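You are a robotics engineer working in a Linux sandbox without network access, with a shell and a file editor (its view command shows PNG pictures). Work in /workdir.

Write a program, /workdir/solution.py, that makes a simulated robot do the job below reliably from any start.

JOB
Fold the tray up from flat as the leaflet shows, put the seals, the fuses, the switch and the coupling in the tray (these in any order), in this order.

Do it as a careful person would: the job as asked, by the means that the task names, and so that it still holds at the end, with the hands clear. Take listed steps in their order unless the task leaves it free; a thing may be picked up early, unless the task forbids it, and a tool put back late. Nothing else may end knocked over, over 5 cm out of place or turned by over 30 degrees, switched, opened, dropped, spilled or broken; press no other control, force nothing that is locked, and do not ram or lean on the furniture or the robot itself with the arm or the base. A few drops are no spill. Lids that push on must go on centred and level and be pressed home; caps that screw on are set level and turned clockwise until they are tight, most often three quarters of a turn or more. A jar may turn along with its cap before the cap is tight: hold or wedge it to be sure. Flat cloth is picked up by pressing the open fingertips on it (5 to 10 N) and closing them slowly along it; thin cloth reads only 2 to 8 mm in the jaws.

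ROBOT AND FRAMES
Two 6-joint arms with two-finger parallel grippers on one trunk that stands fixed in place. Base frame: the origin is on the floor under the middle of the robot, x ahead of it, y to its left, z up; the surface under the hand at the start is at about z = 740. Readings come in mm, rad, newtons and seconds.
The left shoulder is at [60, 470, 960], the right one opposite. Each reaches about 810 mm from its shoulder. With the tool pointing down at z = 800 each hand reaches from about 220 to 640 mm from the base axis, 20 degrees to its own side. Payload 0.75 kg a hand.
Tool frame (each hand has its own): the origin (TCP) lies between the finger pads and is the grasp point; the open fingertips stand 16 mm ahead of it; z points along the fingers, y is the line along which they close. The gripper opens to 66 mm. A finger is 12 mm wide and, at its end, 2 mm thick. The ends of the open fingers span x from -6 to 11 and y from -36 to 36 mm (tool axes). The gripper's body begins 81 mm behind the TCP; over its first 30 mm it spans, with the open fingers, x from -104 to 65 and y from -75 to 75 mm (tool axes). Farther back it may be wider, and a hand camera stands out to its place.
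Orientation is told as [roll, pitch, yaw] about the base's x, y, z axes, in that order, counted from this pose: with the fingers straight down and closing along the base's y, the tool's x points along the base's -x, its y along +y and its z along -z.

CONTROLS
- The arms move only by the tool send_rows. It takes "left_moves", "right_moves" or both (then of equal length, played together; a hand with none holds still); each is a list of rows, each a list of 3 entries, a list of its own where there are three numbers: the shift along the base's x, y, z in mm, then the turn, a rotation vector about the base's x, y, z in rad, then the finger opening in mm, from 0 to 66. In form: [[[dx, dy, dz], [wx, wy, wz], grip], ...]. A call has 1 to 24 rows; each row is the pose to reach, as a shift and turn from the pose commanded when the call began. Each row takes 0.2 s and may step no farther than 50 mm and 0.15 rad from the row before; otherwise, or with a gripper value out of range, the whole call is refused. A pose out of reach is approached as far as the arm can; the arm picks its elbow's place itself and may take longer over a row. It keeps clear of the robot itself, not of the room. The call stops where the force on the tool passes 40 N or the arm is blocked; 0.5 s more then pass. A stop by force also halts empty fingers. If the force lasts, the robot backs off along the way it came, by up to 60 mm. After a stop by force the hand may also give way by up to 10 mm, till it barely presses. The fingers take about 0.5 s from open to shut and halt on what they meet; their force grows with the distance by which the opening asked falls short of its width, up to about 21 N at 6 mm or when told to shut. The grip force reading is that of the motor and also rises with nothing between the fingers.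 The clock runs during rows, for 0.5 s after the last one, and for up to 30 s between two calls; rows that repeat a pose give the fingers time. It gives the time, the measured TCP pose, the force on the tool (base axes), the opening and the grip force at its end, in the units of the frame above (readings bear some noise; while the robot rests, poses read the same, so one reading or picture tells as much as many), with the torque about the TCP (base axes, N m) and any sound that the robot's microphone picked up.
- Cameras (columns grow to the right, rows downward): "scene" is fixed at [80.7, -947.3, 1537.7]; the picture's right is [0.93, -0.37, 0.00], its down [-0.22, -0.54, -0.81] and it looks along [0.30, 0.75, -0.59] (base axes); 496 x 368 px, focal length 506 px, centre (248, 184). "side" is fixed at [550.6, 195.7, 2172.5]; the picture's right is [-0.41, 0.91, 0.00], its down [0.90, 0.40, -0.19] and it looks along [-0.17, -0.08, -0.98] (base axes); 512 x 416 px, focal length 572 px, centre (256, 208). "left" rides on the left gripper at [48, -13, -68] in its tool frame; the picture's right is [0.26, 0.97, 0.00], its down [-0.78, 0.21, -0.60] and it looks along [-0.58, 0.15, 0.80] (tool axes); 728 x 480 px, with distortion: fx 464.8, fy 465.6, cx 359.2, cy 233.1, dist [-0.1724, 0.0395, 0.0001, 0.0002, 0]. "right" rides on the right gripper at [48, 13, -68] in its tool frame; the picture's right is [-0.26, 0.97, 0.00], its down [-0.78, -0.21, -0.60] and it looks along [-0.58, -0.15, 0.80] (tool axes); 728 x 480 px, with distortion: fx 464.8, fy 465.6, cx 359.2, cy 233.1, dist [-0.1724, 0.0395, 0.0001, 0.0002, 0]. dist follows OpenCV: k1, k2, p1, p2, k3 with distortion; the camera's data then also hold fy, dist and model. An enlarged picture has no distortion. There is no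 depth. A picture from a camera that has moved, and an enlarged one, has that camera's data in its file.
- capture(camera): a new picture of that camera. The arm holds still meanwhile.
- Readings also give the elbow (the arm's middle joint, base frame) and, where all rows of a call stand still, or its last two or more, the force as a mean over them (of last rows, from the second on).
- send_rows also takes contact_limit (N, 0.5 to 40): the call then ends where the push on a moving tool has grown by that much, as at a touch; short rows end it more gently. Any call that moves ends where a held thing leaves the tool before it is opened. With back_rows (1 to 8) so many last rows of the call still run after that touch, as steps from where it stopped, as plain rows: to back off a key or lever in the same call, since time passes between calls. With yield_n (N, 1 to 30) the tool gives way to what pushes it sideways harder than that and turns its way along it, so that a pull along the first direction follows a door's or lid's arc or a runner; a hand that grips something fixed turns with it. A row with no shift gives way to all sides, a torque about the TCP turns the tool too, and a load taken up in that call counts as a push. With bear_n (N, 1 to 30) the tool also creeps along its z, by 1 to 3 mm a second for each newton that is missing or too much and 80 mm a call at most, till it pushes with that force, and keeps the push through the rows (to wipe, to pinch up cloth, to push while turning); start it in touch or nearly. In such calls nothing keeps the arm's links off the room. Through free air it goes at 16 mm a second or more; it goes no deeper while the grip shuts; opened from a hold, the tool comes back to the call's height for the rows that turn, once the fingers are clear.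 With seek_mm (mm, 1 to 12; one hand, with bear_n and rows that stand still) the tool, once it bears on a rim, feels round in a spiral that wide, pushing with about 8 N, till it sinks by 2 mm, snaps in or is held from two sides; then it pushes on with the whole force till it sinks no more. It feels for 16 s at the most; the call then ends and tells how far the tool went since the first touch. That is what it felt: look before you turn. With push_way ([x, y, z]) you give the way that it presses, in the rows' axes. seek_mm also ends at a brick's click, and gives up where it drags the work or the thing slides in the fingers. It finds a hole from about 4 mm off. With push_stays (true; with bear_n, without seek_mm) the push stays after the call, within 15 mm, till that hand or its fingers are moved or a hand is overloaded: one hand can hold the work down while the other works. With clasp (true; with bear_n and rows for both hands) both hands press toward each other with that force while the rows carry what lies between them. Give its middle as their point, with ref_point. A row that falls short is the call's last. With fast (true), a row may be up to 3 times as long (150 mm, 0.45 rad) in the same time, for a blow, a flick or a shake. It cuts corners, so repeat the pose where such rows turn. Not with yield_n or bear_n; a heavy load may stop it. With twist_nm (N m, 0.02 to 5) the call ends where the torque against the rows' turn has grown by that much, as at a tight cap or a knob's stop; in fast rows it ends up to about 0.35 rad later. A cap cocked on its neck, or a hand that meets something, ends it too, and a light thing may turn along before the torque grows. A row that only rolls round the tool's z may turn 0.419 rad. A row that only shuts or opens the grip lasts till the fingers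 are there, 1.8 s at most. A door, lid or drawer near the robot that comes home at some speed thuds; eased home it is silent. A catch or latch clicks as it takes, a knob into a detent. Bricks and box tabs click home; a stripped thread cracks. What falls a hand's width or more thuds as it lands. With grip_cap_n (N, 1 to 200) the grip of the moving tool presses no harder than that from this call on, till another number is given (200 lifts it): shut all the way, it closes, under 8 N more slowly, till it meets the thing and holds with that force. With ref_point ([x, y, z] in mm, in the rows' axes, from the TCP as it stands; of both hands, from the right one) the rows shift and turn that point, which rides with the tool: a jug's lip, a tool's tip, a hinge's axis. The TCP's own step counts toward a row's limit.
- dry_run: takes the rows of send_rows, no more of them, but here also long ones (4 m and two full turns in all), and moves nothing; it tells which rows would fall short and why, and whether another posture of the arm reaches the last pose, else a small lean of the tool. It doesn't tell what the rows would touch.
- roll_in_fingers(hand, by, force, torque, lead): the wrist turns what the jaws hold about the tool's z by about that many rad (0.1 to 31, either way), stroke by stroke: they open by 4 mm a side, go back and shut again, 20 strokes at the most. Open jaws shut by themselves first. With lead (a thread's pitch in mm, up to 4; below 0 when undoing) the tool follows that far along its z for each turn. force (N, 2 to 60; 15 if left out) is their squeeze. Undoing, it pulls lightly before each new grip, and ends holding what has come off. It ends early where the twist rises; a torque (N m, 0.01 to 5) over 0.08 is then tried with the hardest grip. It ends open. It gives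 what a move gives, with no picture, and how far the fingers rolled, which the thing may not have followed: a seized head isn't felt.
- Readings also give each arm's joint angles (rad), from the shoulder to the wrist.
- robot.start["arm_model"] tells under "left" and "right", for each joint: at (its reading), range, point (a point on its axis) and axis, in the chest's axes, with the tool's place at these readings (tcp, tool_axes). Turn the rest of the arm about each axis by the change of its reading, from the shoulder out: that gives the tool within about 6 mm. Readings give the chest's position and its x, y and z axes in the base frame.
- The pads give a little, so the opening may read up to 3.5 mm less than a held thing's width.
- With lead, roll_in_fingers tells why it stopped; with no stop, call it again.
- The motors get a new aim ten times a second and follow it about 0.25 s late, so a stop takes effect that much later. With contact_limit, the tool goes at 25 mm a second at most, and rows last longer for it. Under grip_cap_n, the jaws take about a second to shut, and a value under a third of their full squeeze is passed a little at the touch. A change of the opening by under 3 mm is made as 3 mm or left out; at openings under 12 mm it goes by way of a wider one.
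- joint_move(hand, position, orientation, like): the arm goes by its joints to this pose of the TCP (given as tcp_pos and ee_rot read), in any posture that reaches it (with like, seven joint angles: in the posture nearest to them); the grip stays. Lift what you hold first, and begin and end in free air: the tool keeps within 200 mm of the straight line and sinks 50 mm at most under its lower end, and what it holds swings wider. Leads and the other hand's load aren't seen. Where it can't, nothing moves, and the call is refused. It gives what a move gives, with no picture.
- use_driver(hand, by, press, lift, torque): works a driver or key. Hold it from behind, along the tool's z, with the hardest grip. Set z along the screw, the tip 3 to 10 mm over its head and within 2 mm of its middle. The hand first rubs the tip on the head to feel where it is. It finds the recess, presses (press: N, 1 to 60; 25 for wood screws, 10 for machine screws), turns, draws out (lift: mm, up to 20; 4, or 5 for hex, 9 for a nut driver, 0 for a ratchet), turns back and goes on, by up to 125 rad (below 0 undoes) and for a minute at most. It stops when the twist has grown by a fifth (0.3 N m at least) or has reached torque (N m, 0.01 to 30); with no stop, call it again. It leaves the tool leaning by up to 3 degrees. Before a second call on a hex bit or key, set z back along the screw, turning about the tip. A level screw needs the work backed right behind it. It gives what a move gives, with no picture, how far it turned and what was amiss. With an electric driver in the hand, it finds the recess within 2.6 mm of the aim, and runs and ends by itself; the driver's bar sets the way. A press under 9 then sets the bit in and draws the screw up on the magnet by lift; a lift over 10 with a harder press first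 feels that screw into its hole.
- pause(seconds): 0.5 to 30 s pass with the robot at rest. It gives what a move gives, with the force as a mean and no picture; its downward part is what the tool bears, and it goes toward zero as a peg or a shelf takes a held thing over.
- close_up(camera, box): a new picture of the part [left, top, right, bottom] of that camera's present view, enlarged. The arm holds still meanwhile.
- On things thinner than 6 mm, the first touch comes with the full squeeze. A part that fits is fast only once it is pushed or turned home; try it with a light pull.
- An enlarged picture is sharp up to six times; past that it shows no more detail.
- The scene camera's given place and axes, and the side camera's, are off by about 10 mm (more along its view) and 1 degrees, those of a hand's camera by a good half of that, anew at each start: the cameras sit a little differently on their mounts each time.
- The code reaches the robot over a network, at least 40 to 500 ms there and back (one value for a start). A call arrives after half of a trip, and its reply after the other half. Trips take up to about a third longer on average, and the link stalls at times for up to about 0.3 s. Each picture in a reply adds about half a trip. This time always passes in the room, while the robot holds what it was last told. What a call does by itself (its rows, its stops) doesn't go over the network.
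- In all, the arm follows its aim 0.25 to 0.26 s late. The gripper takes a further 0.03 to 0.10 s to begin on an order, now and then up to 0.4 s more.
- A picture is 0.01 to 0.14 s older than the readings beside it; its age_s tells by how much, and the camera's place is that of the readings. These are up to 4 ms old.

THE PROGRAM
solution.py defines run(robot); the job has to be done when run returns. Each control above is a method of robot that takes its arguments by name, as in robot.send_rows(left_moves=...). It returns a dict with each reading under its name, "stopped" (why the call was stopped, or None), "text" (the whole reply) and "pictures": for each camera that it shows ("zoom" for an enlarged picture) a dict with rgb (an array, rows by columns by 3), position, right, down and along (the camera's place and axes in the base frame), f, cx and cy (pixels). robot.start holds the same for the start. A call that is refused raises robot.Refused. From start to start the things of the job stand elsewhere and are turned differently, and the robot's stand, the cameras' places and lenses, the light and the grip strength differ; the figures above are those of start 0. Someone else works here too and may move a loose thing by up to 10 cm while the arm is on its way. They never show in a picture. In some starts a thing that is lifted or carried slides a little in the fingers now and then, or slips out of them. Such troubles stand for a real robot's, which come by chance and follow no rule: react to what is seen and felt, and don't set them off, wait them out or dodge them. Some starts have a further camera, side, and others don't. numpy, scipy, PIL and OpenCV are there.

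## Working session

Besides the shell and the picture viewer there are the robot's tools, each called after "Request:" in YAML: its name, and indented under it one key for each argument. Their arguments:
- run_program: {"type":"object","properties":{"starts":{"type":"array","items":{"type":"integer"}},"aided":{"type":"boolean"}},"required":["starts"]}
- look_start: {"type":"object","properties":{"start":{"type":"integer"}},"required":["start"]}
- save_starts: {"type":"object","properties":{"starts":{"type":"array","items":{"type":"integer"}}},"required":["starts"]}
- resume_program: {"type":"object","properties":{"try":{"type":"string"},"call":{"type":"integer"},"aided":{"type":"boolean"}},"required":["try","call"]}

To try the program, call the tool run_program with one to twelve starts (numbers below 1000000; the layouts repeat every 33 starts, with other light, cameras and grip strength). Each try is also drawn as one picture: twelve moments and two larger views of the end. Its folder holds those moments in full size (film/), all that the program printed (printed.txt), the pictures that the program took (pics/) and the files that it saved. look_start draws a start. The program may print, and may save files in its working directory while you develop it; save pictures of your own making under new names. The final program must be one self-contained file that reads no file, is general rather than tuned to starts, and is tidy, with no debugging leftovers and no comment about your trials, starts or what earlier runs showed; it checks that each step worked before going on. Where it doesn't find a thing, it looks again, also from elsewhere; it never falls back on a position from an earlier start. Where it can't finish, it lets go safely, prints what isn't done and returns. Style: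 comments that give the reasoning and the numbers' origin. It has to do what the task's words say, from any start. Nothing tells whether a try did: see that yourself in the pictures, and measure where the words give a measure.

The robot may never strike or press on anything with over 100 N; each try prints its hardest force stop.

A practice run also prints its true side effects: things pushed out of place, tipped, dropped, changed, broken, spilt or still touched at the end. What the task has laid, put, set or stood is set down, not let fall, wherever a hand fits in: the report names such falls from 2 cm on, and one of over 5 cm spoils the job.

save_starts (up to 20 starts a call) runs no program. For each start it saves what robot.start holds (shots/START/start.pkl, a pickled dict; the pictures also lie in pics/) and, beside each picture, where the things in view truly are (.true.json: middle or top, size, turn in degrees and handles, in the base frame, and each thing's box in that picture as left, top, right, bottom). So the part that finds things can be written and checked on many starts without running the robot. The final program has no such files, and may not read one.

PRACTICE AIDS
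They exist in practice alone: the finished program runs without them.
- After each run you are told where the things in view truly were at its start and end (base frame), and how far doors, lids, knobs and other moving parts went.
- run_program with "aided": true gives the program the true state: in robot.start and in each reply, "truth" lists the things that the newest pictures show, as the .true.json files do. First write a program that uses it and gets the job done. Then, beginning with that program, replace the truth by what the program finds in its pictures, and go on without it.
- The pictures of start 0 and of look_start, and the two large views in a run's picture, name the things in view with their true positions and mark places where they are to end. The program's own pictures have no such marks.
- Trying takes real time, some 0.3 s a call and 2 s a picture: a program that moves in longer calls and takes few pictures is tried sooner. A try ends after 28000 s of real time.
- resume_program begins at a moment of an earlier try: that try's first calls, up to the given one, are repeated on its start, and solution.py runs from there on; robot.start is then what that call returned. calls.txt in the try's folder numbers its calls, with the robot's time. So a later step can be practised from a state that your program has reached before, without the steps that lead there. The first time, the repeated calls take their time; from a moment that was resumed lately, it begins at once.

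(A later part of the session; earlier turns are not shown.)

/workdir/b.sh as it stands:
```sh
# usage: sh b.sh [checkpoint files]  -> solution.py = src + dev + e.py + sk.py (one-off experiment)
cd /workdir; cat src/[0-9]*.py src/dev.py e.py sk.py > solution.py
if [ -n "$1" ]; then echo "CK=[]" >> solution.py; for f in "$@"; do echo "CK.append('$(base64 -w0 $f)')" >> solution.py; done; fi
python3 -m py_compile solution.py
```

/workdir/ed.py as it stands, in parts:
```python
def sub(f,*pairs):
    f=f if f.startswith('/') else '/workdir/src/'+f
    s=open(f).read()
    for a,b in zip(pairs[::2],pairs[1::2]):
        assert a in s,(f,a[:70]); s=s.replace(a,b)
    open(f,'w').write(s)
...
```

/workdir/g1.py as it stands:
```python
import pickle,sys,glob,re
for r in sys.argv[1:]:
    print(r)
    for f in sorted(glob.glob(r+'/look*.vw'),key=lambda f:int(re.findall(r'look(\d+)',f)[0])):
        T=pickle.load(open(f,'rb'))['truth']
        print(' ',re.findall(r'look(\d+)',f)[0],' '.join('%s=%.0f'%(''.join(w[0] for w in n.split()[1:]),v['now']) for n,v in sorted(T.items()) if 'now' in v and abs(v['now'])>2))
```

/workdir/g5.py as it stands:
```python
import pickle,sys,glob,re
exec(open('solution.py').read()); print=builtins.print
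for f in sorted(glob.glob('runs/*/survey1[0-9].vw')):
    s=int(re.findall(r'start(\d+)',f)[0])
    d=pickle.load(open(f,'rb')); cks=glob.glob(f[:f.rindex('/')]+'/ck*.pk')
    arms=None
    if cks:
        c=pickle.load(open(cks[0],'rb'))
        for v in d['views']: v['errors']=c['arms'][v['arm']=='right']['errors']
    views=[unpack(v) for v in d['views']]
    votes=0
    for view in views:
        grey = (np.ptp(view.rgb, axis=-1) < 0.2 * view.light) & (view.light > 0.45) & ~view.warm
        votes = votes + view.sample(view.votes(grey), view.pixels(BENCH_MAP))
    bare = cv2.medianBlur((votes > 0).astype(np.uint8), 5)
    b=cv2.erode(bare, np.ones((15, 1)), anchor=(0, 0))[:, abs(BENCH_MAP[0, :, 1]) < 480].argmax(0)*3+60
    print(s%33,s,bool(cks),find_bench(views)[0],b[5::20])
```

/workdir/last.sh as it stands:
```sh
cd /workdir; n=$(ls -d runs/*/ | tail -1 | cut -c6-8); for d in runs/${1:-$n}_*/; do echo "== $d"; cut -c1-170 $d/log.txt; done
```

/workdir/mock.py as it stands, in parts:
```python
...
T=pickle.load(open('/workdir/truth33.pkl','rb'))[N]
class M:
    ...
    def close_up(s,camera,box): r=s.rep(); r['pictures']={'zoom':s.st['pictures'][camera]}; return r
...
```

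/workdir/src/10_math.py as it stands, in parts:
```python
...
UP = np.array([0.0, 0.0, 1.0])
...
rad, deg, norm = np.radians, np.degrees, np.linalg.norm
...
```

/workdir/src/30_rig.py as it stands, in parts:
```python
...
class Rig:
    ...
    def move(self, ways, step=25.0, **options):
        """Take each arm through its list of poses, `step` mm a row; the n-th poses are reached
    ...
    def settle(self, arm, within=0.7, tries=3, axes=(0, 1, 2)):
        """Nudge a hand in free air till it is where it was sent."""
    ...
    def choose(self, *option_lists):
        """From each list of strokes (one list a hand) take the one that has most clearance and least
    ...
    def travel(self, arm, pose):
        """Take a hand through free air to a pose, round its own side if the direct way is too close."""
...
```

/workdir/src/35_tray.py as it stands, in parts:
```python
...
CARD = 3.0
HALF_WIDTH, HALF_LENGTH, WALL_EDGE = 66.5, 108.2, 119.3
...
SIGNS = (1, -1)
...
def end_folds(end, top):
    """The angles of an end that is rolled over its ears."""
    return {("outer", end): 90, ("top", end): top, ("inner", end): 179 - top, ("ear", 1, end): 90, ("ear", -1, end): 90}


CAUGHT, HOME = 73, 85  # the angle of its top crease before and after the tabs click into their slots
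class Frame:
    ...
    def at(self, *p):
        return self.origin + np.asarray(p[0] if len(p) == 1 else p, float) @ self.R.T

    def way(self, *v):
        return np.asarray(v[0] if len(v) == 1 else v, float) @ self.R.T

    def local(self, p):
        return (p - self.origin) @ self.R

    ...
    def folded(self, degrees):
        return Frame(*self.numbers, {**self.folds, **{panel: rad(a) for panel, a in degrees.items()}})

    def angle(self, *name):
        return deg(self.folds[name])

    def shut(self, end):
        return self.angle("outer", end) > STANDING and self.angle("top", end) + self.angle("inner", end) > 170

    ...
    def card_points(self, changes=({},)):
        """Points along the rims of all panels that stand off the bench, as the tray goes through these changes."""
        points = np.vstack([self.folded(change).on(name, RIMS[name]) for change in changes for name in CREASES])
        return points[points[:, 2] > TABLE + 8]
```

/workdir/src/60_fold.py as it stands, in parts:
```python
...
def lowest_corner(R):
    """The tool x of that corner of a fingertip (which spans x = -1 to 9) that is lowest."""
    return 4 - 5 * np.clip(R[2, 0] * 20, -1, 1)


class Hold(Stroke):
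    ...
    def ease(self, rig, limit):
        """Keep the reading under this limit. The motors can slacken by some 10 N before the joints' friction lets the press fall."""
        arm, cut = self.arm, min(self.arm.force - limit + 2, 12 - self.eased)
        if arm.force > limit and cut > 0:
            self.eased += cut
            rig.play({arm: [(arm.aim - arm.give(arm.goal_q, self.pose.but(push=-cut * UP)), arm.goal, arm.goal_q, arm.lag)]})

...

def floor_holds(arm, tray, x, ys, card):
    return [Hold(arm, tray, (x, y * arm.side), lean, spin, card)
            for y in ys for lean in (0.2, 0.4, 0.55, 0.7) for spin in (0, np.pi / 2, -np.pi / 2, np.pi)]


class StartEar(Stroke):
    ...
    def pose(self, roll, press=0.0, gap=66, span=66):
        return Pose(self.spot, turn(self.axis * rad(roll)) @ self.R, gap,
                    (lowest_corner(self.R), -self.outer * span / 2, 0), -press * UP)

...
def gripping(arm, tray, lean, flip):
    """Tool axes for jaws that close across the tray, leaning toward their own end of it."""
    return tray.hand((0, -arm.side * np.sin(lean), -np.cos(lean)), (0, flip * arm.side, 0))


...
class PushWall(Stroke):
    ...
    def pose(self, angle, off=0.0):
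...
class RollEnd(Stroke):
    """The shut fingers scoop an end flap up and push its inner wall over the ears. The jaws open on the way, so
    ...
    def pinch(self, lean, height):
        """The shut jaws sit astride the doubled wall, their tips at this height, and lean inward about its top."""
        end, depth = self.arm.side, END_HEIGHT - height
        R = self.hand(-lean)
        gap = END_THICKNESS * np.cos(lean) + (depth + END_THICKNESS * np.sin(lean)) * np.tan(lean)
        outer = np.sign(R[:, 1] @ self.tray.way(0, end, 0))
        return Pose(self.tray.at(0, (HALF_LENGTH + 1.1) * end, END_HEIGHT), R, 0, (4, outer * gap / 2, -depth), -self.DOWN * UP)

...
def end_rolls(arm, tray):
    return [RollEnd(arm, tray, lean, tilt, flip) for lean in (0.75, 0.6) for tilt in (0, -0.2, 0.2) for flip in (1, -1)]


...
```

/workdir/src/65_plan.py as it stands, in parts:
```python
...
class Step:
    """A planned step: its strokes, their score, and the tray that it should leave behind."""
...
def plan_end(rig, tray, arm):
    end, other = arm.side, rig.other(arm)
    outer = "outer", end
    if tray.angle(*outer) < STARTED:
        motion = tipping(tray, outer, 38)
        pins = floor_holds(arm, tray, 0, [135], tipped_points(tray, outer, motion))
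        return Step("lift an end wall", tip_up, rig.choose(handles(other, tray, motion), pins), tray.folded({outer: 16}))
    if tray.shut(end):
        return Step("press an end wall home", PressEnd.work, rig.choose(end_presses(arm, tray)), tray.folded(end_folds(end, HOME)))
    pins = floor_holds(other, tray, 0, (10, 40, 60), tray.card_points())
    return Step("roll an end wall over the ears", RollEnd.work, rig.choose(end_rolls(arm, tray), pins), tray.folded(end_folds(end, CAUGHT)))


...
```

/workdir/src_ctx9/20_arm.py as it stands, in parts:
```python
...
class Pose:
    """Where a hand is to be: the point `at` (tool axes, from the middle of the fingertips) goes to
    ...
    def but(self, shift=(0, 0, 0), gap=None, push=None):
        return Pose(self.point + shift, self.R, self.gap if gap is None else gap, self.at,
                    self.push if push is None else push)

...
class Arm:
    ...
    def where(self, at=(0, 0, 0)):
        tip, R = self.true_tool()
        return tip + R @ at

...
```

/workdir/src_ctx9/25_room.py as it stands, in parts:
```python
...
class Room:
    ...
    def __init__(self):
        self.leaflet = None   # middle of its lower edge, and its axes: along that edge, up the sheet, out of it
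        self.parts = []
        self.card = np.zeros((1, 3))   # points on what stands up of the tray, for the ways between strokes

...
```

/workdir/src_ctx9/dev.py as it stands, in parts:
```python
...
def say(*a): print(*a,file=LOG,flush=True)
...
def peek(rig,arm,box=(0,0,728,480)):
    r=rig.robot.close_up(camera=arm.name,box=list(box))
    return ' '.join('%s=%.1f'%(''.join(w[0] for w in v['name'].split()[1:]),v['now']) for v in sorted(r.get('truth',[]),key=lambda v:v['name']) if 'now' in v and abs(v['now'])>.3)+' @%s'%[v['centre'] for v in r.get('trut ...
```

```bash
cd /workdir && ls runs | tail -20; for s in 35 38 41 36; do echo "== $s"; grep -n -A6 "stand a long" runs/073_start$s/log.txt | cut -c1-150 | grep -v '^--' | head -24; done
```

```text
065_start57
065_start59
066_start36
067_start37
068_start36
069_start37
070_start37
071_start37
072_start37
073_start35
073_start36
073_start38
073_start39
073_start40
073_start41
073_start47
073_start57
074_start41
075_start38
076_start38
== 35
16:121 stand a long wall up l 4
17-    398 -3 3 w+=86 e++=-21 e+-=-21 | 0.96 err -0.1 0.5 -0.7 w+ true 1 e++ true 0 e+- true 14 w- true 86 e-+ true -20 e-- true -20
18-149 lift a long wall l 1
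19-    399 -1 3 w-=21 | 0.97 err 0.1 1.1 -0.5 w+ true 22 e++ true 0 e+- true 14 w- true 86 e-+ true -20 e-- true -20
20:175 stand a long wall up l -1
21-   force call 188 36 27
22-    400 -1 3 w-=79 e-+=-20 e--=-20 | 0.97 
23-198 turn an ear in l 10
24-    401 -0 3 e++=83 | 0.96 err 0.3 1.1 -0.6 e++ true -20 e-- true 80
25-227 turn an ear in l -3
26-    401 1 3 e-+=81 | 0.96 err 0.6 0.9 -0.5 e++ true -20 e+- true 81 e-+ true -20 e-- true 80
== 38
27:272 stand a long wall up r 2
28-    401 0 -1 w+=84 e++=-12 e+-=-13 | 0.97 
29-298 lift a long wall r 1
30-    405 -3 -1 w-=22 | 0.97 err -2.0 -0.3 -0.5 
31:321 stand a long wall up r 2
32-   force call 334 27 35
33-    405 -2 -1 w-=80 e-+=-24 e--=-23 | 0.97 
34-344 turn an ear in l 6
35-    404 -2 -0 e++=80 | 0.97 
36-374 turn an ear in l -3
37-    404 -1 -0 e-+=81 | 0.97 
== 41
20:181 stand a long wall up l 4
21-    391 2 2 w+=88 e++=-30 e+-=-31 | 0.95 
22-207 lift a long wall l 0
23-   force call 222 13 33
24-   force call 223 19 33
25-    390 2 2  | 0.95 
26-234 lift a long wall l -3
37:366 stand a long wall up l -1
38-    395 -4 3 w-=80 e-+=-19 e--=-20 | 0.95 
39-389 turn an ear in l 10
40-    395 -4 3 e++=83 | 0.95 
41-419 turn an ear in l -3
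42-    395 -4 3 e-+=82 | 0.95 
43-449 turn an ear in r 8
== 36
16:126 stand a long wall up r 4
17-    395 -9 -3 w+=88 e++=-34 e+-=-31 | 0.97 
18-152 lift a long wall r 0
19-    393 -11 -3 w-=21 | 0.98 
20:179 stand a long wall up r -1
21-   force call 191 26 33
22-    394 -11 -3 w-=76 e-+=-8 e--=-6 | 0.97 
23:201 stand a long wall up l 4
24-    395 -9 -3 w-=83 e-+=-21 e--=-21 | 0.96 
25-221 turn an ear in l 6
26-    396 -8 -3 e++=83 | 0.96 
27-251 turn an ear in l -3
28-    396 -8 -3 e-+=83 | 0.96 
29-280 turn an ear in r 8
```

```bash
cd /workdir; python3 g1.py runs/073_start35 runs/073_start36 | cut -c1-150 | head -50
```

```text
runs/073_start35
  72 rbe=12
  94 rbe=14
  121 fw=19 rbe=14
  149 fw=86 lfe=-20 rbe=14 rfe=-20
  175 bw=22 fw=86 lfe=-20 rbe=14 rfe=-20
  198 bw=80 fw=86 lbe=-20 lfe=-20 rbe=-20 rfe=-20
  227 bw=80 fw=86 lbe=-20 lfe=-20 rbe=-20 rfe=80
  253 bw=80 fw=86 lbe=-20 lfe=-20 rbe=81 rfe=80
  279 bw=80 fw=86 lbe=-20 lfe=81 rbe=81 rfe=80
  305 bw=81 fw=86 lbe=81 lfe=81 rbe=81 rfe=80
  332 bw=81 fw=85 lbe=81 lfe=81 rbe=80 rfe=79 row=13
  353 bw=80 fw=83 lbe=81 lfe=81 rbe=81 rfe=82 riw=70 row=51 rwt=32
  371 bw=80 fw=82 lbe=81 lfe=81 rbe=81 rfe=80 riw=70 row=51 rwt=12
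  391 bw=80 fw=83 lbe=81 lfe=80 rbe=81 rfe=82 riw=72 row=51 rwt=31
  410 bw=80 fw=83 lbe=80 lfe=80 rbe=81 rfe=82 riw=72 row=51 rwt=31
  428 bw=80 fw=82 lbe=80 lfe=80 rbe=81 rfe=81 riw=72 row=52 rwt=31
  446 bw=80 fw=82 lbe=80 lfe=80 rbe=81 rfe=81 riw=72 row=52 rwt=24
  465 bw=81 fw=82 lbe=80 lfe=80 rbe=81 rfe=81 riw=72 row=52 rwt=24
runs/073_start36
  73 rfe=11
  95 rfe=10
  126 bw=22 rfe=10
  152 bw=89 lbe=-34 rbe=-32 rfe=10
  179 bw=88 fw=21 lbe=-34 rbe=-32 rfe=10
  201 bw=88 fw=76 lbe=-34 lfe=-8 rbe=-32 rfe=-6
  221 bw=88 fw=83 lbe=-34 lfe=-21 rbe=-32 rfe=-21
  251 bw=89 fw=83 lbe=80 lfe=-21 rbe=-32 rfe=-21
  280 bw=89 fw=84 lbe=80 lfe=82 rbe=-32 rfe=-21
  311 bw=89 fw=84 lbe=80 lfe=82 rbe=80 rfe=-21
  340 bw=89 fw=84 lbe=80 lfe=82 rbe=80 rfe=81
  366 bw=86 fw=84 lbe=80 lfe=82 low=14 rbe=80 rfe=81
  386 bw=88 fw=87 lbe=90 lfe=90 liw=100 low=90 lwt=79 rbe=80 rfe=81
  397 bw=88 fw=88 lbe=90 lfe=90 liw=91 low=89 lwt=89 rbe=80 rfe=81
  424 bw=88 fw=89 lbe=90 lfe=90 liw=91 low=90 lwt=89 rbe=80 rfe=80 row=13
  444 bw=89 fw=89 lbe=90 lfe=90 liw=91 low=90 lwt=89 rbe=90 rfe=90 riw=100 row=90 rwt=79
  456 bw=89 fw=89 lbe=90 lfe=90 liw=91 low=90 lwt=89 rbe=90 rfe=90 riw=88 row=90 rwt=91
  486 bw=89 fw=89 lbe=90 lfe=90 liw=91 low=90 lwt=89 rbe=90 rfe=90 riw=88 row=90 rwt=91
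  509 bw=89 fw=89 lbe=90 lfe=90 liw=91 low=90 lwt=89 rbe=90 rfe=90 riw=88 row=90 rwt=91
  531 bw=89 fw=89 lbe=90 lfe=90 liw=91 low=90 lwt=89 rbe=90 rfe=90 riw=88 row=90 rwt=91
  551 bw=89 fw=89 lbe=90 lfe=90 liw=91 low=90 lwt=89 rbe=90 rfe=90 riw=88 row=90 rwt=91
```

```bash
cd /workdir && sed -n 36,70p runs/073_start38/log.txt | cut -c1-150; ls runs/073_start38/ck*; cat runs/076_start38/log.txt | cut -c1-200
```

```text
374 turn an ear in l -3
    404 -1 -0 e-+=81 | 0.97 
402 turn an ear in r 6
    404 -2 -1 e+-=79 | 0.97 
429 turn an ear in r -9
    404 -3 -1 e--=86 | 0.97 
459 lift an end wall r -6
    397 -1 -1 o+=14 | 0.97 
480 roll an end wall over the ears l 6
    397 -8 -1 o+=47 t+=38 i+=64 | 0.96 err -0.9 -0.4 -0.1 e-- true 80
501 roll an end wall over the ears l 3
   !! STOP call 507 send_rows stopped in row 14 (left hand): the force on the tool passed its limit at 51 N (the readings are from after the stop); th
PRINT While trying to roll an end wall over the ears: stopped in row 14 (left hand): the force on the tool passed its limit at 51 N (the readings are 
    396 -19 -1 t+=18 e--=83 | 0.96 err -1.0 -0.8 -0.4 i+ true 69
519 roll an end wall over the ears l -2
    398 -25 -1 t+=29 i+=68 | 0.96 
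539 roll an end wall over the ears l -0
   !! STOP call 545 send_rows stopped in row 14 (left hand): the force on the tool passed its limit at 48 N (the readings are from after the stop); th
PRINT While trying to roll an end wall over the ears: stopped in row 14 (left hand): the force on the tool passed its limit at 48 N (the readings are 
    398 -33 -1 t+=20 i+=61 | 0.96 err -1.0 -1.0 -0.5 t+ true 12 i+ true 71
557 roll an end wall over the ears l -6
    401 -38 -0 t+=8 i+=94 | 0.96 err -0.7 0.2 -0.1 t+ true 32 i+ true 72
579 roll an end wall over the ears l -1
   !! STOP call 585 send_rows stopped in row 15 (left hand): the force on the tool passed its limit at 54 N (the readings are from after the stop); th
PRINT While trying to roll an end wall over the ears: stopped in row 15 (left hand): the force on the tool passed its limit at 54 N (the readings are 
    400 -52 -1 t+=14 i+=63 e++=90 e--=80 | 0.96 err -1.3 0.1 0.5 i+ true 72 e++ true 80
FAILED found no way to roll an end wall over the ears
undone ['fold the tray', 'put the switch in the tray', 'put the seals in the tray', 'put the fuses in the tray', 'put the coupling in the tray'] calls
runs/073_start38/ck156.pk
runs/073_start38/ck223.pk
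runs/073_start38/ck244.pk
runs/073_start38/ck272.pk
runs/073_start38/ck298.pk
runs/073_start38/ck321.pk
runs/073_start38/ck344.pk
runs/073_start38/ck374.pk
runs/073_start38/ck402.pk
runs/073_start38/ck429.pk
runs/073_start38/ck459.pk
runs/073_start38/ck480.pk
runs/073_start38/ck501.pk
runs/073_start38/ck519.pk
runs/073_start38/ck539.pk
runs/073_start38/ck557.pk
runs/073_start38/ck579.pk
runs/073_start38/ck597.pk
480 roll an end wall over the ears l 6
closed at [ 4.7 99.2 24.3] want [  4.  104.6  12. ] felt [  3.1  -0.2 -11.3] gap 21.1 F 14 23 
       bw=81.2 fw=80.9 lbe=89.4 lfe=89.4 liw=112.4 low=89.3 lwt=46.0 @[[393.0, -1.0, 741.0]]
cap at [  4.9 100.1  23.6] want [  4.  104.6  12. ] felt [ 1.9  0.2 -9.7] gap 19.8 F 4 23 
       bw=81.9 fw=81.9 lbe=89.5 lfe=89.5 liw=111.7 low=89.4 lwt=49.8 @[[393.0, -1.0, 741.0]]
   !! STOP call 493 send_rows stopped in row 2 (left hand): the held thing left the tool; the commanded pose is now the measured one
  stop stopped in row 2 (left hand): the held thing left the tool; 
push12 at [ -0.6 103.9   3.4] want [ -0.6 103.9   3.4] felt [-0.1  0.3 -9.2] gap 15.6 F 5 4 
       bw=82.7 fw=82.7 lbe=89.9 lfe=89.9 liw=119.9 low=90.3 lwt=53.0 @[[392.0, 0.0, 741.0]]
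push17 at [ -0.8 106.    3.7] want [  4.  104.6  12. ] felt [ -3.5   6.9 -11.6] gap 14.1 F 9 0 
       bw=82.8 fw=82.8 lbe=89.9 lfe=89.9 liw=120.1 low=90.4 lwt=53.5 @[[393.0, 2.0, 741.0]]
push22 at [ -0.8 106.2   3.7] want [  4.  104.6  12. ] felt [ -0.7   3.2 -20.3] gap 14.1 F 13 1 
       bw=82.8 fw=82.8 lbe=89.9 lfe=89.9 liw=120.0 low=90.4 lwt=53.5 @[[393.0, 2.0, 741.0]]
cap12 at [  2.5 108.1   8. ] want [  4.  104.6  12. ] felt [ 1.8 -1.8  1.9] gap 8.8 F 13 4 
       bw=82.9 fw=82.9 lbe=90.0 lfe=90.0 liw=121.1 low=90.5 lwt=58.2 @[[395.0, 2.0, 744.0]]
6 at [  4.2 108.7  11. ] want [  4.  106.8  11.5] felt [-0.  -1.4 -1.3] gap 8.8 F 19 4 
       bw=83.1 fw=83.1 lbe=90.0 lfe=90.0 liw=119.3 low=90.5 lwt=60.2 @[[395.0, 2.0, 745.0]]
12 at [  5.9 109.3  13.5] want [  4. 109.  11.] felt [-0.6 -1.3  0.4] gap 11.0 F 22 5 
       bw=83.1 fw=83.1 lbe=90.0 lfe=90.0 liw=119.3 low=90.5 lwt=60.1 @[[396.0, 2.0, 746.0]]
18 at [  7.  111.3  14.6] want [  4.  111.2  10.4] felt [-3.5  0.5  4.8] gap 15.6 F 23 4 
       bw=83.2 fw=83.2 lbe=90.0 lfe=90.0 liw=119.4 low=90.5 lwt=60.1 @[[397.0, 1.0, 746.0]]
    409 -6 -1 o+=50 t+=14 i+=90 | 0.96 err -1.9 0.0 -0.1 t+ true 33 i+ true 70
undone ['fold the tray', 'put the switch in the tray', 'put the seals in the tray', 'put the fuses in the tray', 'put the coupling in the tray'] calls 516 t 1069 real 114
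```

```bash
cd /workdir && python3 g1.py runs/073_start38 runs/073_start41 | cut -c1-110 | awk 'NR<14 || (NR>17 && NR<40)'; for s in 39 40 47 57; do python3 g1.py runs/073_start$s | grep -E "ow=1[0-9]" | head -1; done
```

```text
runs/073_start38
  223 rfe=11
  244 rfe=11
  272 bw=18 rfe=13
  298 bw=84 lbe=-12 rbe=-12 rfe=13
  321 bw=84 fw=22 lbe=-12 rbe=-12 rfe=13
  344 bw=84 fw=80 lbe=-12 lfe=-23 rbe=-12 rfe=-23
  374 bw=84 fw=80 lbe=78 lfe=-23 rbe=-12 rfe=-23
  402 bw=84 fw=80 lbe=78 lfe=81 rbe=-12 rfe=-23
  429 bw=85 fw=80 lbe=78 lfe=81 rbe=79 rfe=-23
  459 bw=85 fw=80 lbe=78 lfe=81 rbe=79 rfe=81
  480 bw=84 fw=80 lbe=78 lfe=80 low=15 rbe=79 rfe=81
  501 bw=83 fw=80 lbe=82 lfe=81 liw=70 low=51 lwt=33 rbe=79 rfe=80
  597 bw=81 fw=80 lbe=80 lfe=81 liw=72 low=51 lwt=8 rbe=78 rfe=80
runs/073_start41
  131 lfe=12
  152 lfe=11
  181 bw=20 lfe=14
  207 bw=89 lbe=-30 lfe=14 rbe=-31
  234 bw=89 lbe=-30 lfe=14 rbe=-31
  261 bw=89 fw=-2 lbe=-30 lfe=14 rbe=-31
  288 bw=89 fw=-3 lbe=-30 lfe=14 rbe=-31
  315 bw=89 fw=-3 lbe=-30 lfe=14 rbe=-31
  339 bw=89 fw=-14 lbe=-30 lfe=14 rbe=-31
  366 bw=89 fw=17 lbe=-29 lfe=14 rbe=-31
  389 bw=88 fw=81 lbe=-29 lfe=-19 rbe=-31 rfe=-19
  419 bw=89 fw=81 lbe=81 lfe=-19 rbe=-31 rfe=-19
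  449 bw=89 fw=81 lbe=81 lfe=82 rbe=-31 rfe=-19
  479 bw=89 fw=81 lbe=81 lfe=82 rbe=80 rfe=-19
  511 bw=89 fw=81 lbe=81 lfe=82 rbe=80 rfe=82
  538 bw=87 fw=81 lbe=80 lfe=81 low=14 rbe=80 rfe=82
  559 bw=84 fw=81 lbe=82 lfe=82 liw=65 low=52 lwt=39 rbe=80 rfe=82
  577 bw=83 fw=81 lbe=82 lfe=82 liw=66 low=52 lwt=16 rbe=80 rfe=82
  598 bw=83 fw=81 lbe=82 lfe=82 liw=70 low=52 lwt=27 rbe=79 rfe=81
  616 bw=83 fw=81 lbe=82 lfe=82 liw=70 low=52 lwt=27 rbe=79 rfe=81
  359 bw=88 fw=88 lbe=79 lfe=80 low=15 rbe=80 rfe=80
  370 bw=88 fw=87 lbe=80 lfe=80 low=12 rbe=79 rfe=80
  366 bw=85 fw=87 lbe=81 lfe=81 low=14 rbe=80 rfe=81
  369 bw=87 fw=84 lbe=79 lfe=80 low=14 rbe=80 rfe=81
```

```bash
cd /workdir && cut -c1-220 runs/075_start38/log.txt; cut -c1-220 runs/074_start41/log.txt | head -30
```

```text
321 stand a long wall up r 2
323 press l at [11.1  9.4 10.9] want [12. 10. 10.] felt [-1.6  1.4  5.4] gap 0.0 F 4 8 other [ -89.3 -329.5  169.8]  
       bw=84.3 fw=21.8 lbe=-11.9 lfe=0.4 low=0.7 rbe=-11.9 rfe=13.2 row=0.7 @[[400.0, -2.0, 741.0]]
325 press l at [11.1  9.3  4.1] want [12. 10.  3.] felt [ -2.8   3.  -20.5] gap 0.0 F 29 8 other [ -89.4 -329.6  169.8]  
       bw=84.3 fw=21.8 lbe=-11.9 lfe=0.4 low=0.7 rbe=-11.9 rfe=13.2 row=0.7 @[[400.0, -3.0, 741.0]]
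328 work r at [-125.3  -88.    23.9] want [-124.2  -88.    23.8] felt [ 0.9  2.7 -9.9] gap 51.3 F 6 27 other [11.   9.5  4.1] reached 14 
       bw=84.3 fw=21.8 lbe=-11.9 lfe=0.4 low=0.7 rfe=13.2 row=0.7 @[[400.0, -2.0, 741.0]]
331 work r at [-68.2 -88.2  43.6] want [-66.5 -88.   43.3] felt [ 5.3 -0.5 -2. ] gap 49.7 F 17 25 other [11.1  9.7  4.1] reached 90 
       bw=84.3 fw=86.7 lbe=-11.9 lfe=0.4 low=0.7 rbe=-11.9 rfe=13.2 row=0.7 @[[400.0, -2.0, 741.0]]
334 work r at [-66.8 -91.3  41.4] want [-67.5 -88.   43.3] felt [ 4.8  4.4 -8. ] gap 49.7 F 18 25 other [11.   9.8  4.1] reached 94 
       bw=84.3 fw=90.4 lbe=-11.9 lfe=0.4 low=0.7 rbe=-11.9 rfe=-5.5 row=0.7 @[[400.0, -2.0, 741.0]]
336 work r at [-44.7 -91.6  35.3] want [-44.4 -88.   37. ] felt [ 4.6  2.5 -4.5] gap 49.5 F 17 25 other [11.1  9.8  4.1] reached 125 
       bw=84.3 fw=122.9 lbe=-11.9 low=0.5 rbe=-11.9 rfe=-5.5 row=0.7 @[[400.0, -2.0, 741.0]]
338 work r at [-37.5 -90.9  30.2] want [-37.5 -88.   31.6] felt [  8.    7.4 -11.7] gap 49.5 F 18 25 other [11.1  9.8  4.1] reached 137 
       bw=84.3 fw=135.7 lbe=-11.9 lfe=-1.8 rbe=-11.9 rfe=-5.5 row=0.7 @[[400.0, -2.0, 741.0]]
340 work r at [-33.7 -90.9  26.5] want [-31.8 -88.   24.9] felt [ 7.5  6.7 -7.8] gap 49.9 F 28 24 other [11.1  9.8  4. ] reached 145 
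       bw=84.3 fw=143.3 lbe=-11.9 lfe=-17.2 rbe=-11.9 rfe=-18.2 row=0.7 @[[400.0, -2.0, 741.0]]
   force call 342 25 34
342 work r at [-30.4 -90.4  22.2] want [-27.7 -88.   17.2] felt [ 11.3  11.7 -17.3] gap 50.2 F 34 25 other [11.3 10.   3.9] reached 152 
       bw=84.3 fw=151.0 lbe=-11.9 lfe=-41.2 rbe=-11.9 rfe=-41.2 row=0.7 @[[400.0, -2.0, 741.0]]
344 work r at [-85.8 -87.9  41.5] want [-87.  -88.   40.3] felt [ 3.   6.8 -7.5] gap 49.1 F 15 25 other [11.   9.9  4.1] reached 66 
       bw=84.3 fw=80.6 lbe=-11.9 lfe=-24.1 rfe=-24.1 row=0.7 @[[400.0, -2.0, 741.0]]
346 work r at [-86.4 -88.9  99.8] want [-87.  -88.  100.3] felt [-1.1 -2.2 10. ] gap 49.1 F 8 24 other [11.   9.9  4.1] reached 79 
       bw=84.3 fw=80.6 lbe=-11.9 lfe=-24.1 rbe=-11.9 rfe=-24.1 row=0.7 @[[400.0, -2.0, 741.0]]
    405 -2 -1 w-=80 e-+=-25 e--=-24 | 0.97 
undone ['fold the tray', 'put the switch in the tray', 'put the seals in the tray', 'put the fuses in the tray', 'put the coupling in the tray'] calls 355 t 668 real 87
207 lift a long wall l 0
219 press r at [-90.5 -19.3  13. ] want [-88. -20.  10.] felt [ 4.3  7.3 11.2] gap 0.0 F 11 10 other [70.9 80.2 50.3]  
       bw=89.3 lbe=-29.6 lfe=13.8 @[[396.0, -4.0, 743.0]]
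221 press r at [-89.9 -19.1   3.7] want [-88. -20.   3.] felt [  1.9   3.  -18.2] gap 0.0 F 26 8 other [71.1 80.1 51. ]  
       bw=89.2 lbe=-29.6 lfe=13.8 @[[396.0, -4.0, 743.0]]
223 carry l at [-12.7  86.  135. ] want [-18.2  80.  134.4] felt [-6.8  0.1 13.2] gap 2.2 F 10 28 other [-94.9 -18.2   2.9]  
       bw=97.8 fw=5.4 lbe=-29.6 lfe=13.8 rfe=1.8 @[[367.0, -1.0, 803.0]]
   force call 225 15 33
225 carry l at [42.5 80.3 86.9] want [43.6 80.  90.2] felt [  6.4  -6.5 -11.7] gap 2.2 F 15 33 other [-98.5 -18.    0.7]  
       bw=94.2 fw=-9.3 lbe=-29.6 lfe=13.8 rfe=2.0 @[[384.0, -4.0, 767.0]]
229 carry l at [68.  80.1 48.5] want [67.1 80.  47.7] felt [-2.6  2.9 10.4] gap 2.2 F 16 7 other [-88.4 -19.6  89.2]  
       bw=90.8 fw=-0.9 lbe=-29.6 lfe=13.8 low=0.6 rfe=1.3 @[[394.0, -4.0, 743.0]]
    393 1 2  | 0.95 
undone ['fold the tray', 'put the switch in the tray', 'put the seals in the tray', 'put the fuses in the tray', 'put the coupling in the tray'] calls 238 t 522 real 95
```

```bash
cd /workdir && cp -r src src_ctx10 && : > sk.py && python3 - <<'EOF'
from ed import *
sub('60_fold.py','''def floor_holds(arm, tray, x, ys, card):''','''class HoldWall(Hold):
    """The jaws sit astride a long wall and keep it upright, while their tips pin the floor."""

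    touches = True

    def __init__(self, arm, tray, side, y, lean, flip, card):
        R = gripping(arm, tray, lean, flip)
        self.arm, self.pose = arm, Pose(tray.at(side * HALF_WIDTH, y * arm.side, CARD), R, 0, (lowest_corner(R), 0, 0))
        # A wall that leans out by 12 degrees has its top 11 mm from there.
        self.open = self.pose.but(tray.way(4 * side, 0, 6), 34)
        self.keys, self.card = [self.open.but(80 * UP), self.pose.but(push=-self.PRESS * UP)], [(), card]
        self.cost = 10 * lean + y / 6

    def press(self, rig):
        rig.travel(self.arm, self.keys[0])
        rig.move({self.arm: self.open}, 15)
        rig.settle(self.arm, 1.0, axes=(0, 1))
        rig.move({self.arm: [self.pose.but(4 * UP)] * 7}, grip_cap_n=5)
        rig.move({self.arm: [self.pose, self.keys[1]]}, 3)
        rig.move({self.arm: [self.keys[1]] * 2}, grip_cap_n=12)
        self.eased = 0
        self.ease(rig, 30)

    def lift(self, rig):
        rig.move({self.arm: [self.pose] + [self.pose.but(3 * UP, 24)] * 3}, 3)
        rig.move({self.arm: self.pose.but(85 * UP, 24)}, 15)


def wall_holds(arm, tray, side, card):
    return [HoldWall(arm, tray, side, y, lean, flip, card) for y in (10, 35, 55) for lean in (0.2, 0.4, 0.55, 0.7) for flip in (1, -1)]


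def floor_holds(arm, tray, x, ys, card):''')
sub('65_plan.py','''    pins = floor_holds(other, tray, 0, (10, 40, 60), tray.card_points())
    return Step("roll an end wall over the ears", RollEnd.work, rig.choose(end_rolls(arm, tray), pins), tray.folded(end_folds(end, CAUGHT)))
''','''    # A long wall that leans out holds its ear too high for the fold to close over it.
    side, card = min(SIGNS, key=lambda side: tray.angle("wall", side)), tray.card_points()
    choice = rig.choose(end_rolls(arm, tray), wall_holds(other, tray, side, card) * (tray.angle("wall", side) < 86 and not tray.shut(-end)))
    if not choice[1]:
        choice = rig.choose(end_rolls(arm, tray), floor_holds(other, tray, 0, (10, 40, 60), card))
    return Step("roll an end wall over the ears", RollEnd.work, choice, tray.folded(end_folds(end, CAUGHT)))
''')
sub('65_plan.py','* (tray.angle("wall", side) < 86 and not tray.shut(-end)))','if tray.angle("wall", side) < 86 and not tray.shut(-end) else [])')
sub('25_room.py','''        self.parts = []
''','''        self.front = 0.0      # x of the bench's front edge
        self.parts = []
''')
EOF
cat > sk.py <<'EOF'
def setup(job):
    job.UNTIL=2
    c0=RollEnd.close
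    def close(self, rig, hold):
        arm, clicks = self.arm, rig.clicks; T=self.tray; o=hold.arm
        def show(t):
            g=arm.goal; say(t,'at',T.local(arm.where()),'want',T.local(g.tip),'gap',arm.gap,'F %.0f %.0f'%(arm.force,o.force),'holder',T.local(o.where()),o.gap,'\n      ',' '.join(x for x in peek(rig,arm).split() if x[0]!='r'))
        say(type(hold).__name__,T.local(hold.pose.point),hold.cost); show('scooped')
        rig.move({arm: [self.pose(*angles) for angles in self.closing] + [self.pinch(0, self.LOW)] * 3}, 30); show('closed')
        rig.robot.close_up(camera='scene',box=[180,100,330,212])
        hold.lift(rig); show('lifted')
        rig.move({arm: [arm.goal] * 3}, grip_cap_n=12)
        height = max(self.tray.local(arm.where())[2], self.LOW - 3)
        for lean in (4, 8, 12) * (arm.gap < 18):
            if rig.clicks < clicks + 2:
                rig.move({arm: self.pinch(rad(lean), height)}, 4); show(lean)
    RollEnd.close=close
EOF
sh b.sh runs/073_start38/ck480.pk && python3 mock.py 5 | head -8
```

```text
480 roll an end wall over the ears l 16
   !! call 481 heard: click
   !! call 482 heard: click
   !! call 483 heard: click
   !! call 484 heard: click
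   !! call 485 heard: click
   !! call 486 heard: click
   !! call 487 heard: click
```

Request:
resume_program:
  try: "073_start38"
  call: 480
  aided: true

```text
start 38: the program ran to its end; ended at 1094 s after 44 calls; force stops 0; side effects: none; picture: runs/077_start38/film.png
truly, at the start (base frame, mm): tray middle [411.0, -79.0, 741.0], turned -90.0 degrees; seals middle [314.0, 186.0, 751.0], turned -134.0 degrees; tray inside top [415.0, -79.0, 743.0], turned -90.0 degrees; fuses middle [548.0, -260.0, 750.0], turned -157.0 degrees; switch middle [495.0, 145.0, 752.0], turned -74.0 degrees; coupling middle [394.0, -505.0, 755.0], turned -46.0 degrees; tray left front ear middle [320.0, 56.0, 741.0], turned to 0.0 degrees (shut 90.0, open 0.0); tray left outer wall middle [411.0, 56.0, 741.0], turned to 0.0 degrees (shut 90.0, open 0.0); tray left wall top middle [411.0, 86.0, 741.0], turned to 0.0 degrees (shut 90.0, open 0.0); tray left inner wall middle [411.0, 115.0, 741.0], turned to 0.0 degrees (shut 90.0, open 0.0); tray front wall middle [318.0, -79.0, 741.0], turned to 0.0 degrees (shut 90.0, open 0.0); tray left back ear middle [503.0, 56.0, 741.0], turned to 0.0 degrees (shut 90.0, open 0.0); tray back wall middle [505.0, -79.0, 741.0], turned to 0.0 degrees (shut 90.0, open 0.0); tray right front ear middle [320.0, -213.0, 741.0], turned to 0.0 degrees (shut 90.0, open 0.0); tray right wall top middle [412.0, -244.0, 741.0], turned to 0.0 degrees (shut 90.0, open 0.0); tray right outer wall middle [412.0, -214.0, 741.0], turned to 0.0 degrees (shut 90.0, open 0.0)
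truly, at the end (base frame, mm): tray middle [395.0, 0.0, 741.0], turned -91.0 degrees; seals middle [281.0, 345.0, 751.0], turned -179.0 degrees; tray inside top [399.0, 0.0, 743.0], turned -91.0 degrees; fuses middle [519.0, -376.0, 750.0], turned 180.0 degrees; switch middle [530.0, 408.0, 752.0], turned 1.0 degrees; coupling middle [394.0, -505.0, 755.0], turned -46.0 degrees; tray right inner wall middle [393.0, -194.0, 743.0], turned to -0.0 degrees (shut 90.0, open 0.0); tray right wall top middle [393.0, -165.0, 742.0], turned to 0.1 degrees (shut 90.0, open 0.0); tray right front ear middle [356.0, -109.0, 767.0], turned to 80.6 degrees (shut 90.0, open 0.0); tray left wall top middle [396.0, 105.0, 795.0], turned to 88.2 degrees (shut 90.0, open 0.0); tray left front ear middle [358.0, 106.0, 768.0], turned to 89.6 degrees (shut 90.0, open 0.0); tray right outer wall middle [393.0, -135.0, 742.0], turned to 0.7 degrees (shut 90.0, open 0.0); tray left outer wall middle [396.0, 109.0, 768.0], turned to 89.4 degrees (shut 90.0, open 0.0); tray left inner wall middle [396.0, 102.0, 769.0], turned to 91.0 degrees (shut 90.0, open 0.0); tray right back ear middle [432.0, -111.0, 768.0], turned to 79.1 degrees (shut 90.0, open 0.0); tray left back ear middle [433.0, 105.0, 768.0], turned to 89.5 degrees (shut 90.0, open 0.0)
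truly, parts that move: tray left front ear turns from 90 (shut) to 0 (open) degrees: 0 at the start, 0 to 90.1 on the way, 89.6 at the end; tray left outer wall turns from 90 (shut) to 0 (open) degrees: 0 at the start, 0 to 90.5 on the way, 89.4 at the end; tray left wall top turns from 90 (shut) to 0 (open) degrees: 0 at the start, 0 to 88.9 on the way, 88.2 at the end; tray left inner wall turns from 90 (shut) to 0 (open) degrees: 0 at the start, 0 to 109.3 on the way, 91 at the end; tray front wall turns from 90 (shut) to 0 (open) degrees: 0 at the start, 0 to 89.5 on the way, 88.6 at the end; tray left back ear turns from 90 (shut) to 0 (open) degrees: 0 at the start, 0 to 91.7 on the way, 89.5 at the end; tray back wall turns from 90 (shut) to 0 (open) degrees: 0 at the start, 0 to 87.8 on the way, 87.8 at the end; tray right front ear turns from 90 (shut) to 0 (open) degrees: 0 at the start, 0 to 80.7 on the way, 80.6 at the end
```

```bash
cd /workdir && sh last.sh
```

```text
== runs/077_start38/
480 roll an end wall over the ears l 16
HoldWall [-66.5 -10.    3. ] 3.666666666666667
scooped at [ 3.4 99.1 67.7] want [ 4.  98.5 67.9] gap 47.5 F 14 26 holder [-64.9  -8.9   4.2] 2.4 
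       bw=80.2 fw=88.5 lbe=91.7 lfe=90.1 liw=12.8 low=90.5 lwt=34.4 @[[393.0, 0.0, 742.0]]
closed at [  2.8 105.8  10.3] want [  4.  104.6  12. ] gap 8.4 F 15 26 holder [-64.9  -9.    4.3] 2.2 
       bw=86.2 fw=88.6 lbe=89.6 lfe=89.6 liw=109.3 low=89.9 lwt=70.8 @[[393.0, -1.0, 741.0]]
lifted at [  2.6 106.1  10.4] want [  4.  104.6  12. ] gap 8.4 F 12 7 holder [-65.7 -10.3  87.9] 24.2 
       bw=86.2 fw=88.6 lbe=89.6 lfe=89.6 liw=109.2 low=89.9 lwt=70.9 @[[394.0, 0.0, 742.0]]
4 at [  2.6 107.8  10.3] want [  4.  106.1  10. ] gap 8.8 F 20 6 holder [-65.   -9.8  89.6] 24.2 
       bw=86.2 fw=88.6 lbe=90.0 lfe=90.0 liw=104.2 low=90.5 lwt=76.1 @[[394.0, 1.0, 741.0]]
8 at [  2.8 108.2   9.9] want [  4.  107.7   9.7] gap 9.9 F 17 6 holder [-64.9  -9.6  90.6] 24.2 
       bw=86.2 fw=88.6 lbe=90.0 lfe=90.0 liw=102.1 low=90.5 lwt=78.3 @[[394.0, 1.0, 741.0]]
   !! call 502 heard: click, click
12 at [  3.  109.7   9.4] want [  4.  109.2   9.3] gap 13.2 F 23 6 holder [-64.3  -8.9  91.1] 24.2 
       bw=86.2 fw=88.6 lbe=90.0 lfe=90.0 liw=101.0 low=90.5 lwt=79.4 @[[394.0, 1.0, 741.0]]
    400 -0 -1 o+=89 t+=85 i+=94 e++=90 w-=86 e-+=90 | 0.96 
511 press an end wall home l 20
    400 -1 -1 t+=85 i+=94 e--=90 | 0.96 err -1.8 -0.3 0.5 e-- true 81
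undone ['fold the tray', 'put the switch in the tray', 'put the seals in the tray', 'put the fuses in the tray', 'put the coupling in the tray'] calls 524 t 1094 real 136
```

```bash
cd /workdir && : > sk.py && sh b.sh && python3 g5.py 2>&1 | cut -c1-170 | awk '!s[$1]++' | head -40
```

```text
20 53 True 201.0 [201 201 201 198  93  60  60  60  60  60 207 204 204 204 204 207]
28 61 True 171.0 [168 174 171  99  78  60  60  60  60  60 180 180 180 183 276 183]
31 64 True 87.0 [243 243 243 243  99  78  60  60  60  60  60  60  60 240 240 240]
14 14 True 294.0 [306 303 303 303 300 300  63  72  60  60  60 297 294 294 294 294]
2 2 True 246.0 [252 252 252 249 249  72  72  72  60  60 249 246 246 246 246 246]
24 24 True 78.0 [246 246 246 246 105  84  66  60  60  60  60  60  60  60 252 252]
3 3 True 249.0 [249 249 249 249 249 252 252  63  60  66  60 252 252 252 255 255]
4 37 True 201.0 [204 204 204 204  60  60  60  60  60  60 438 201 204 198 198 201]
26 59 True 171.0 [177 174 240 177 117  96  78  60  60  60 174 174 171 174 174 174]
5 38 True 207.0 [207 207 207 126  84  75  72  63  60  60  60 207 207 207 207 207]
6 39 True 243.0 [246 246 246 456  99  78  60  60  60  60  60 246 246 243 243 243]
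7 40 True 240.0 [249 249 249 246 246  96  78  60  60  60 243 243 240 240 327 240]
8 41 True 294.0 [303 303 303 303 300 507  96  78  72  69  60  60 402 294 294 294]
```

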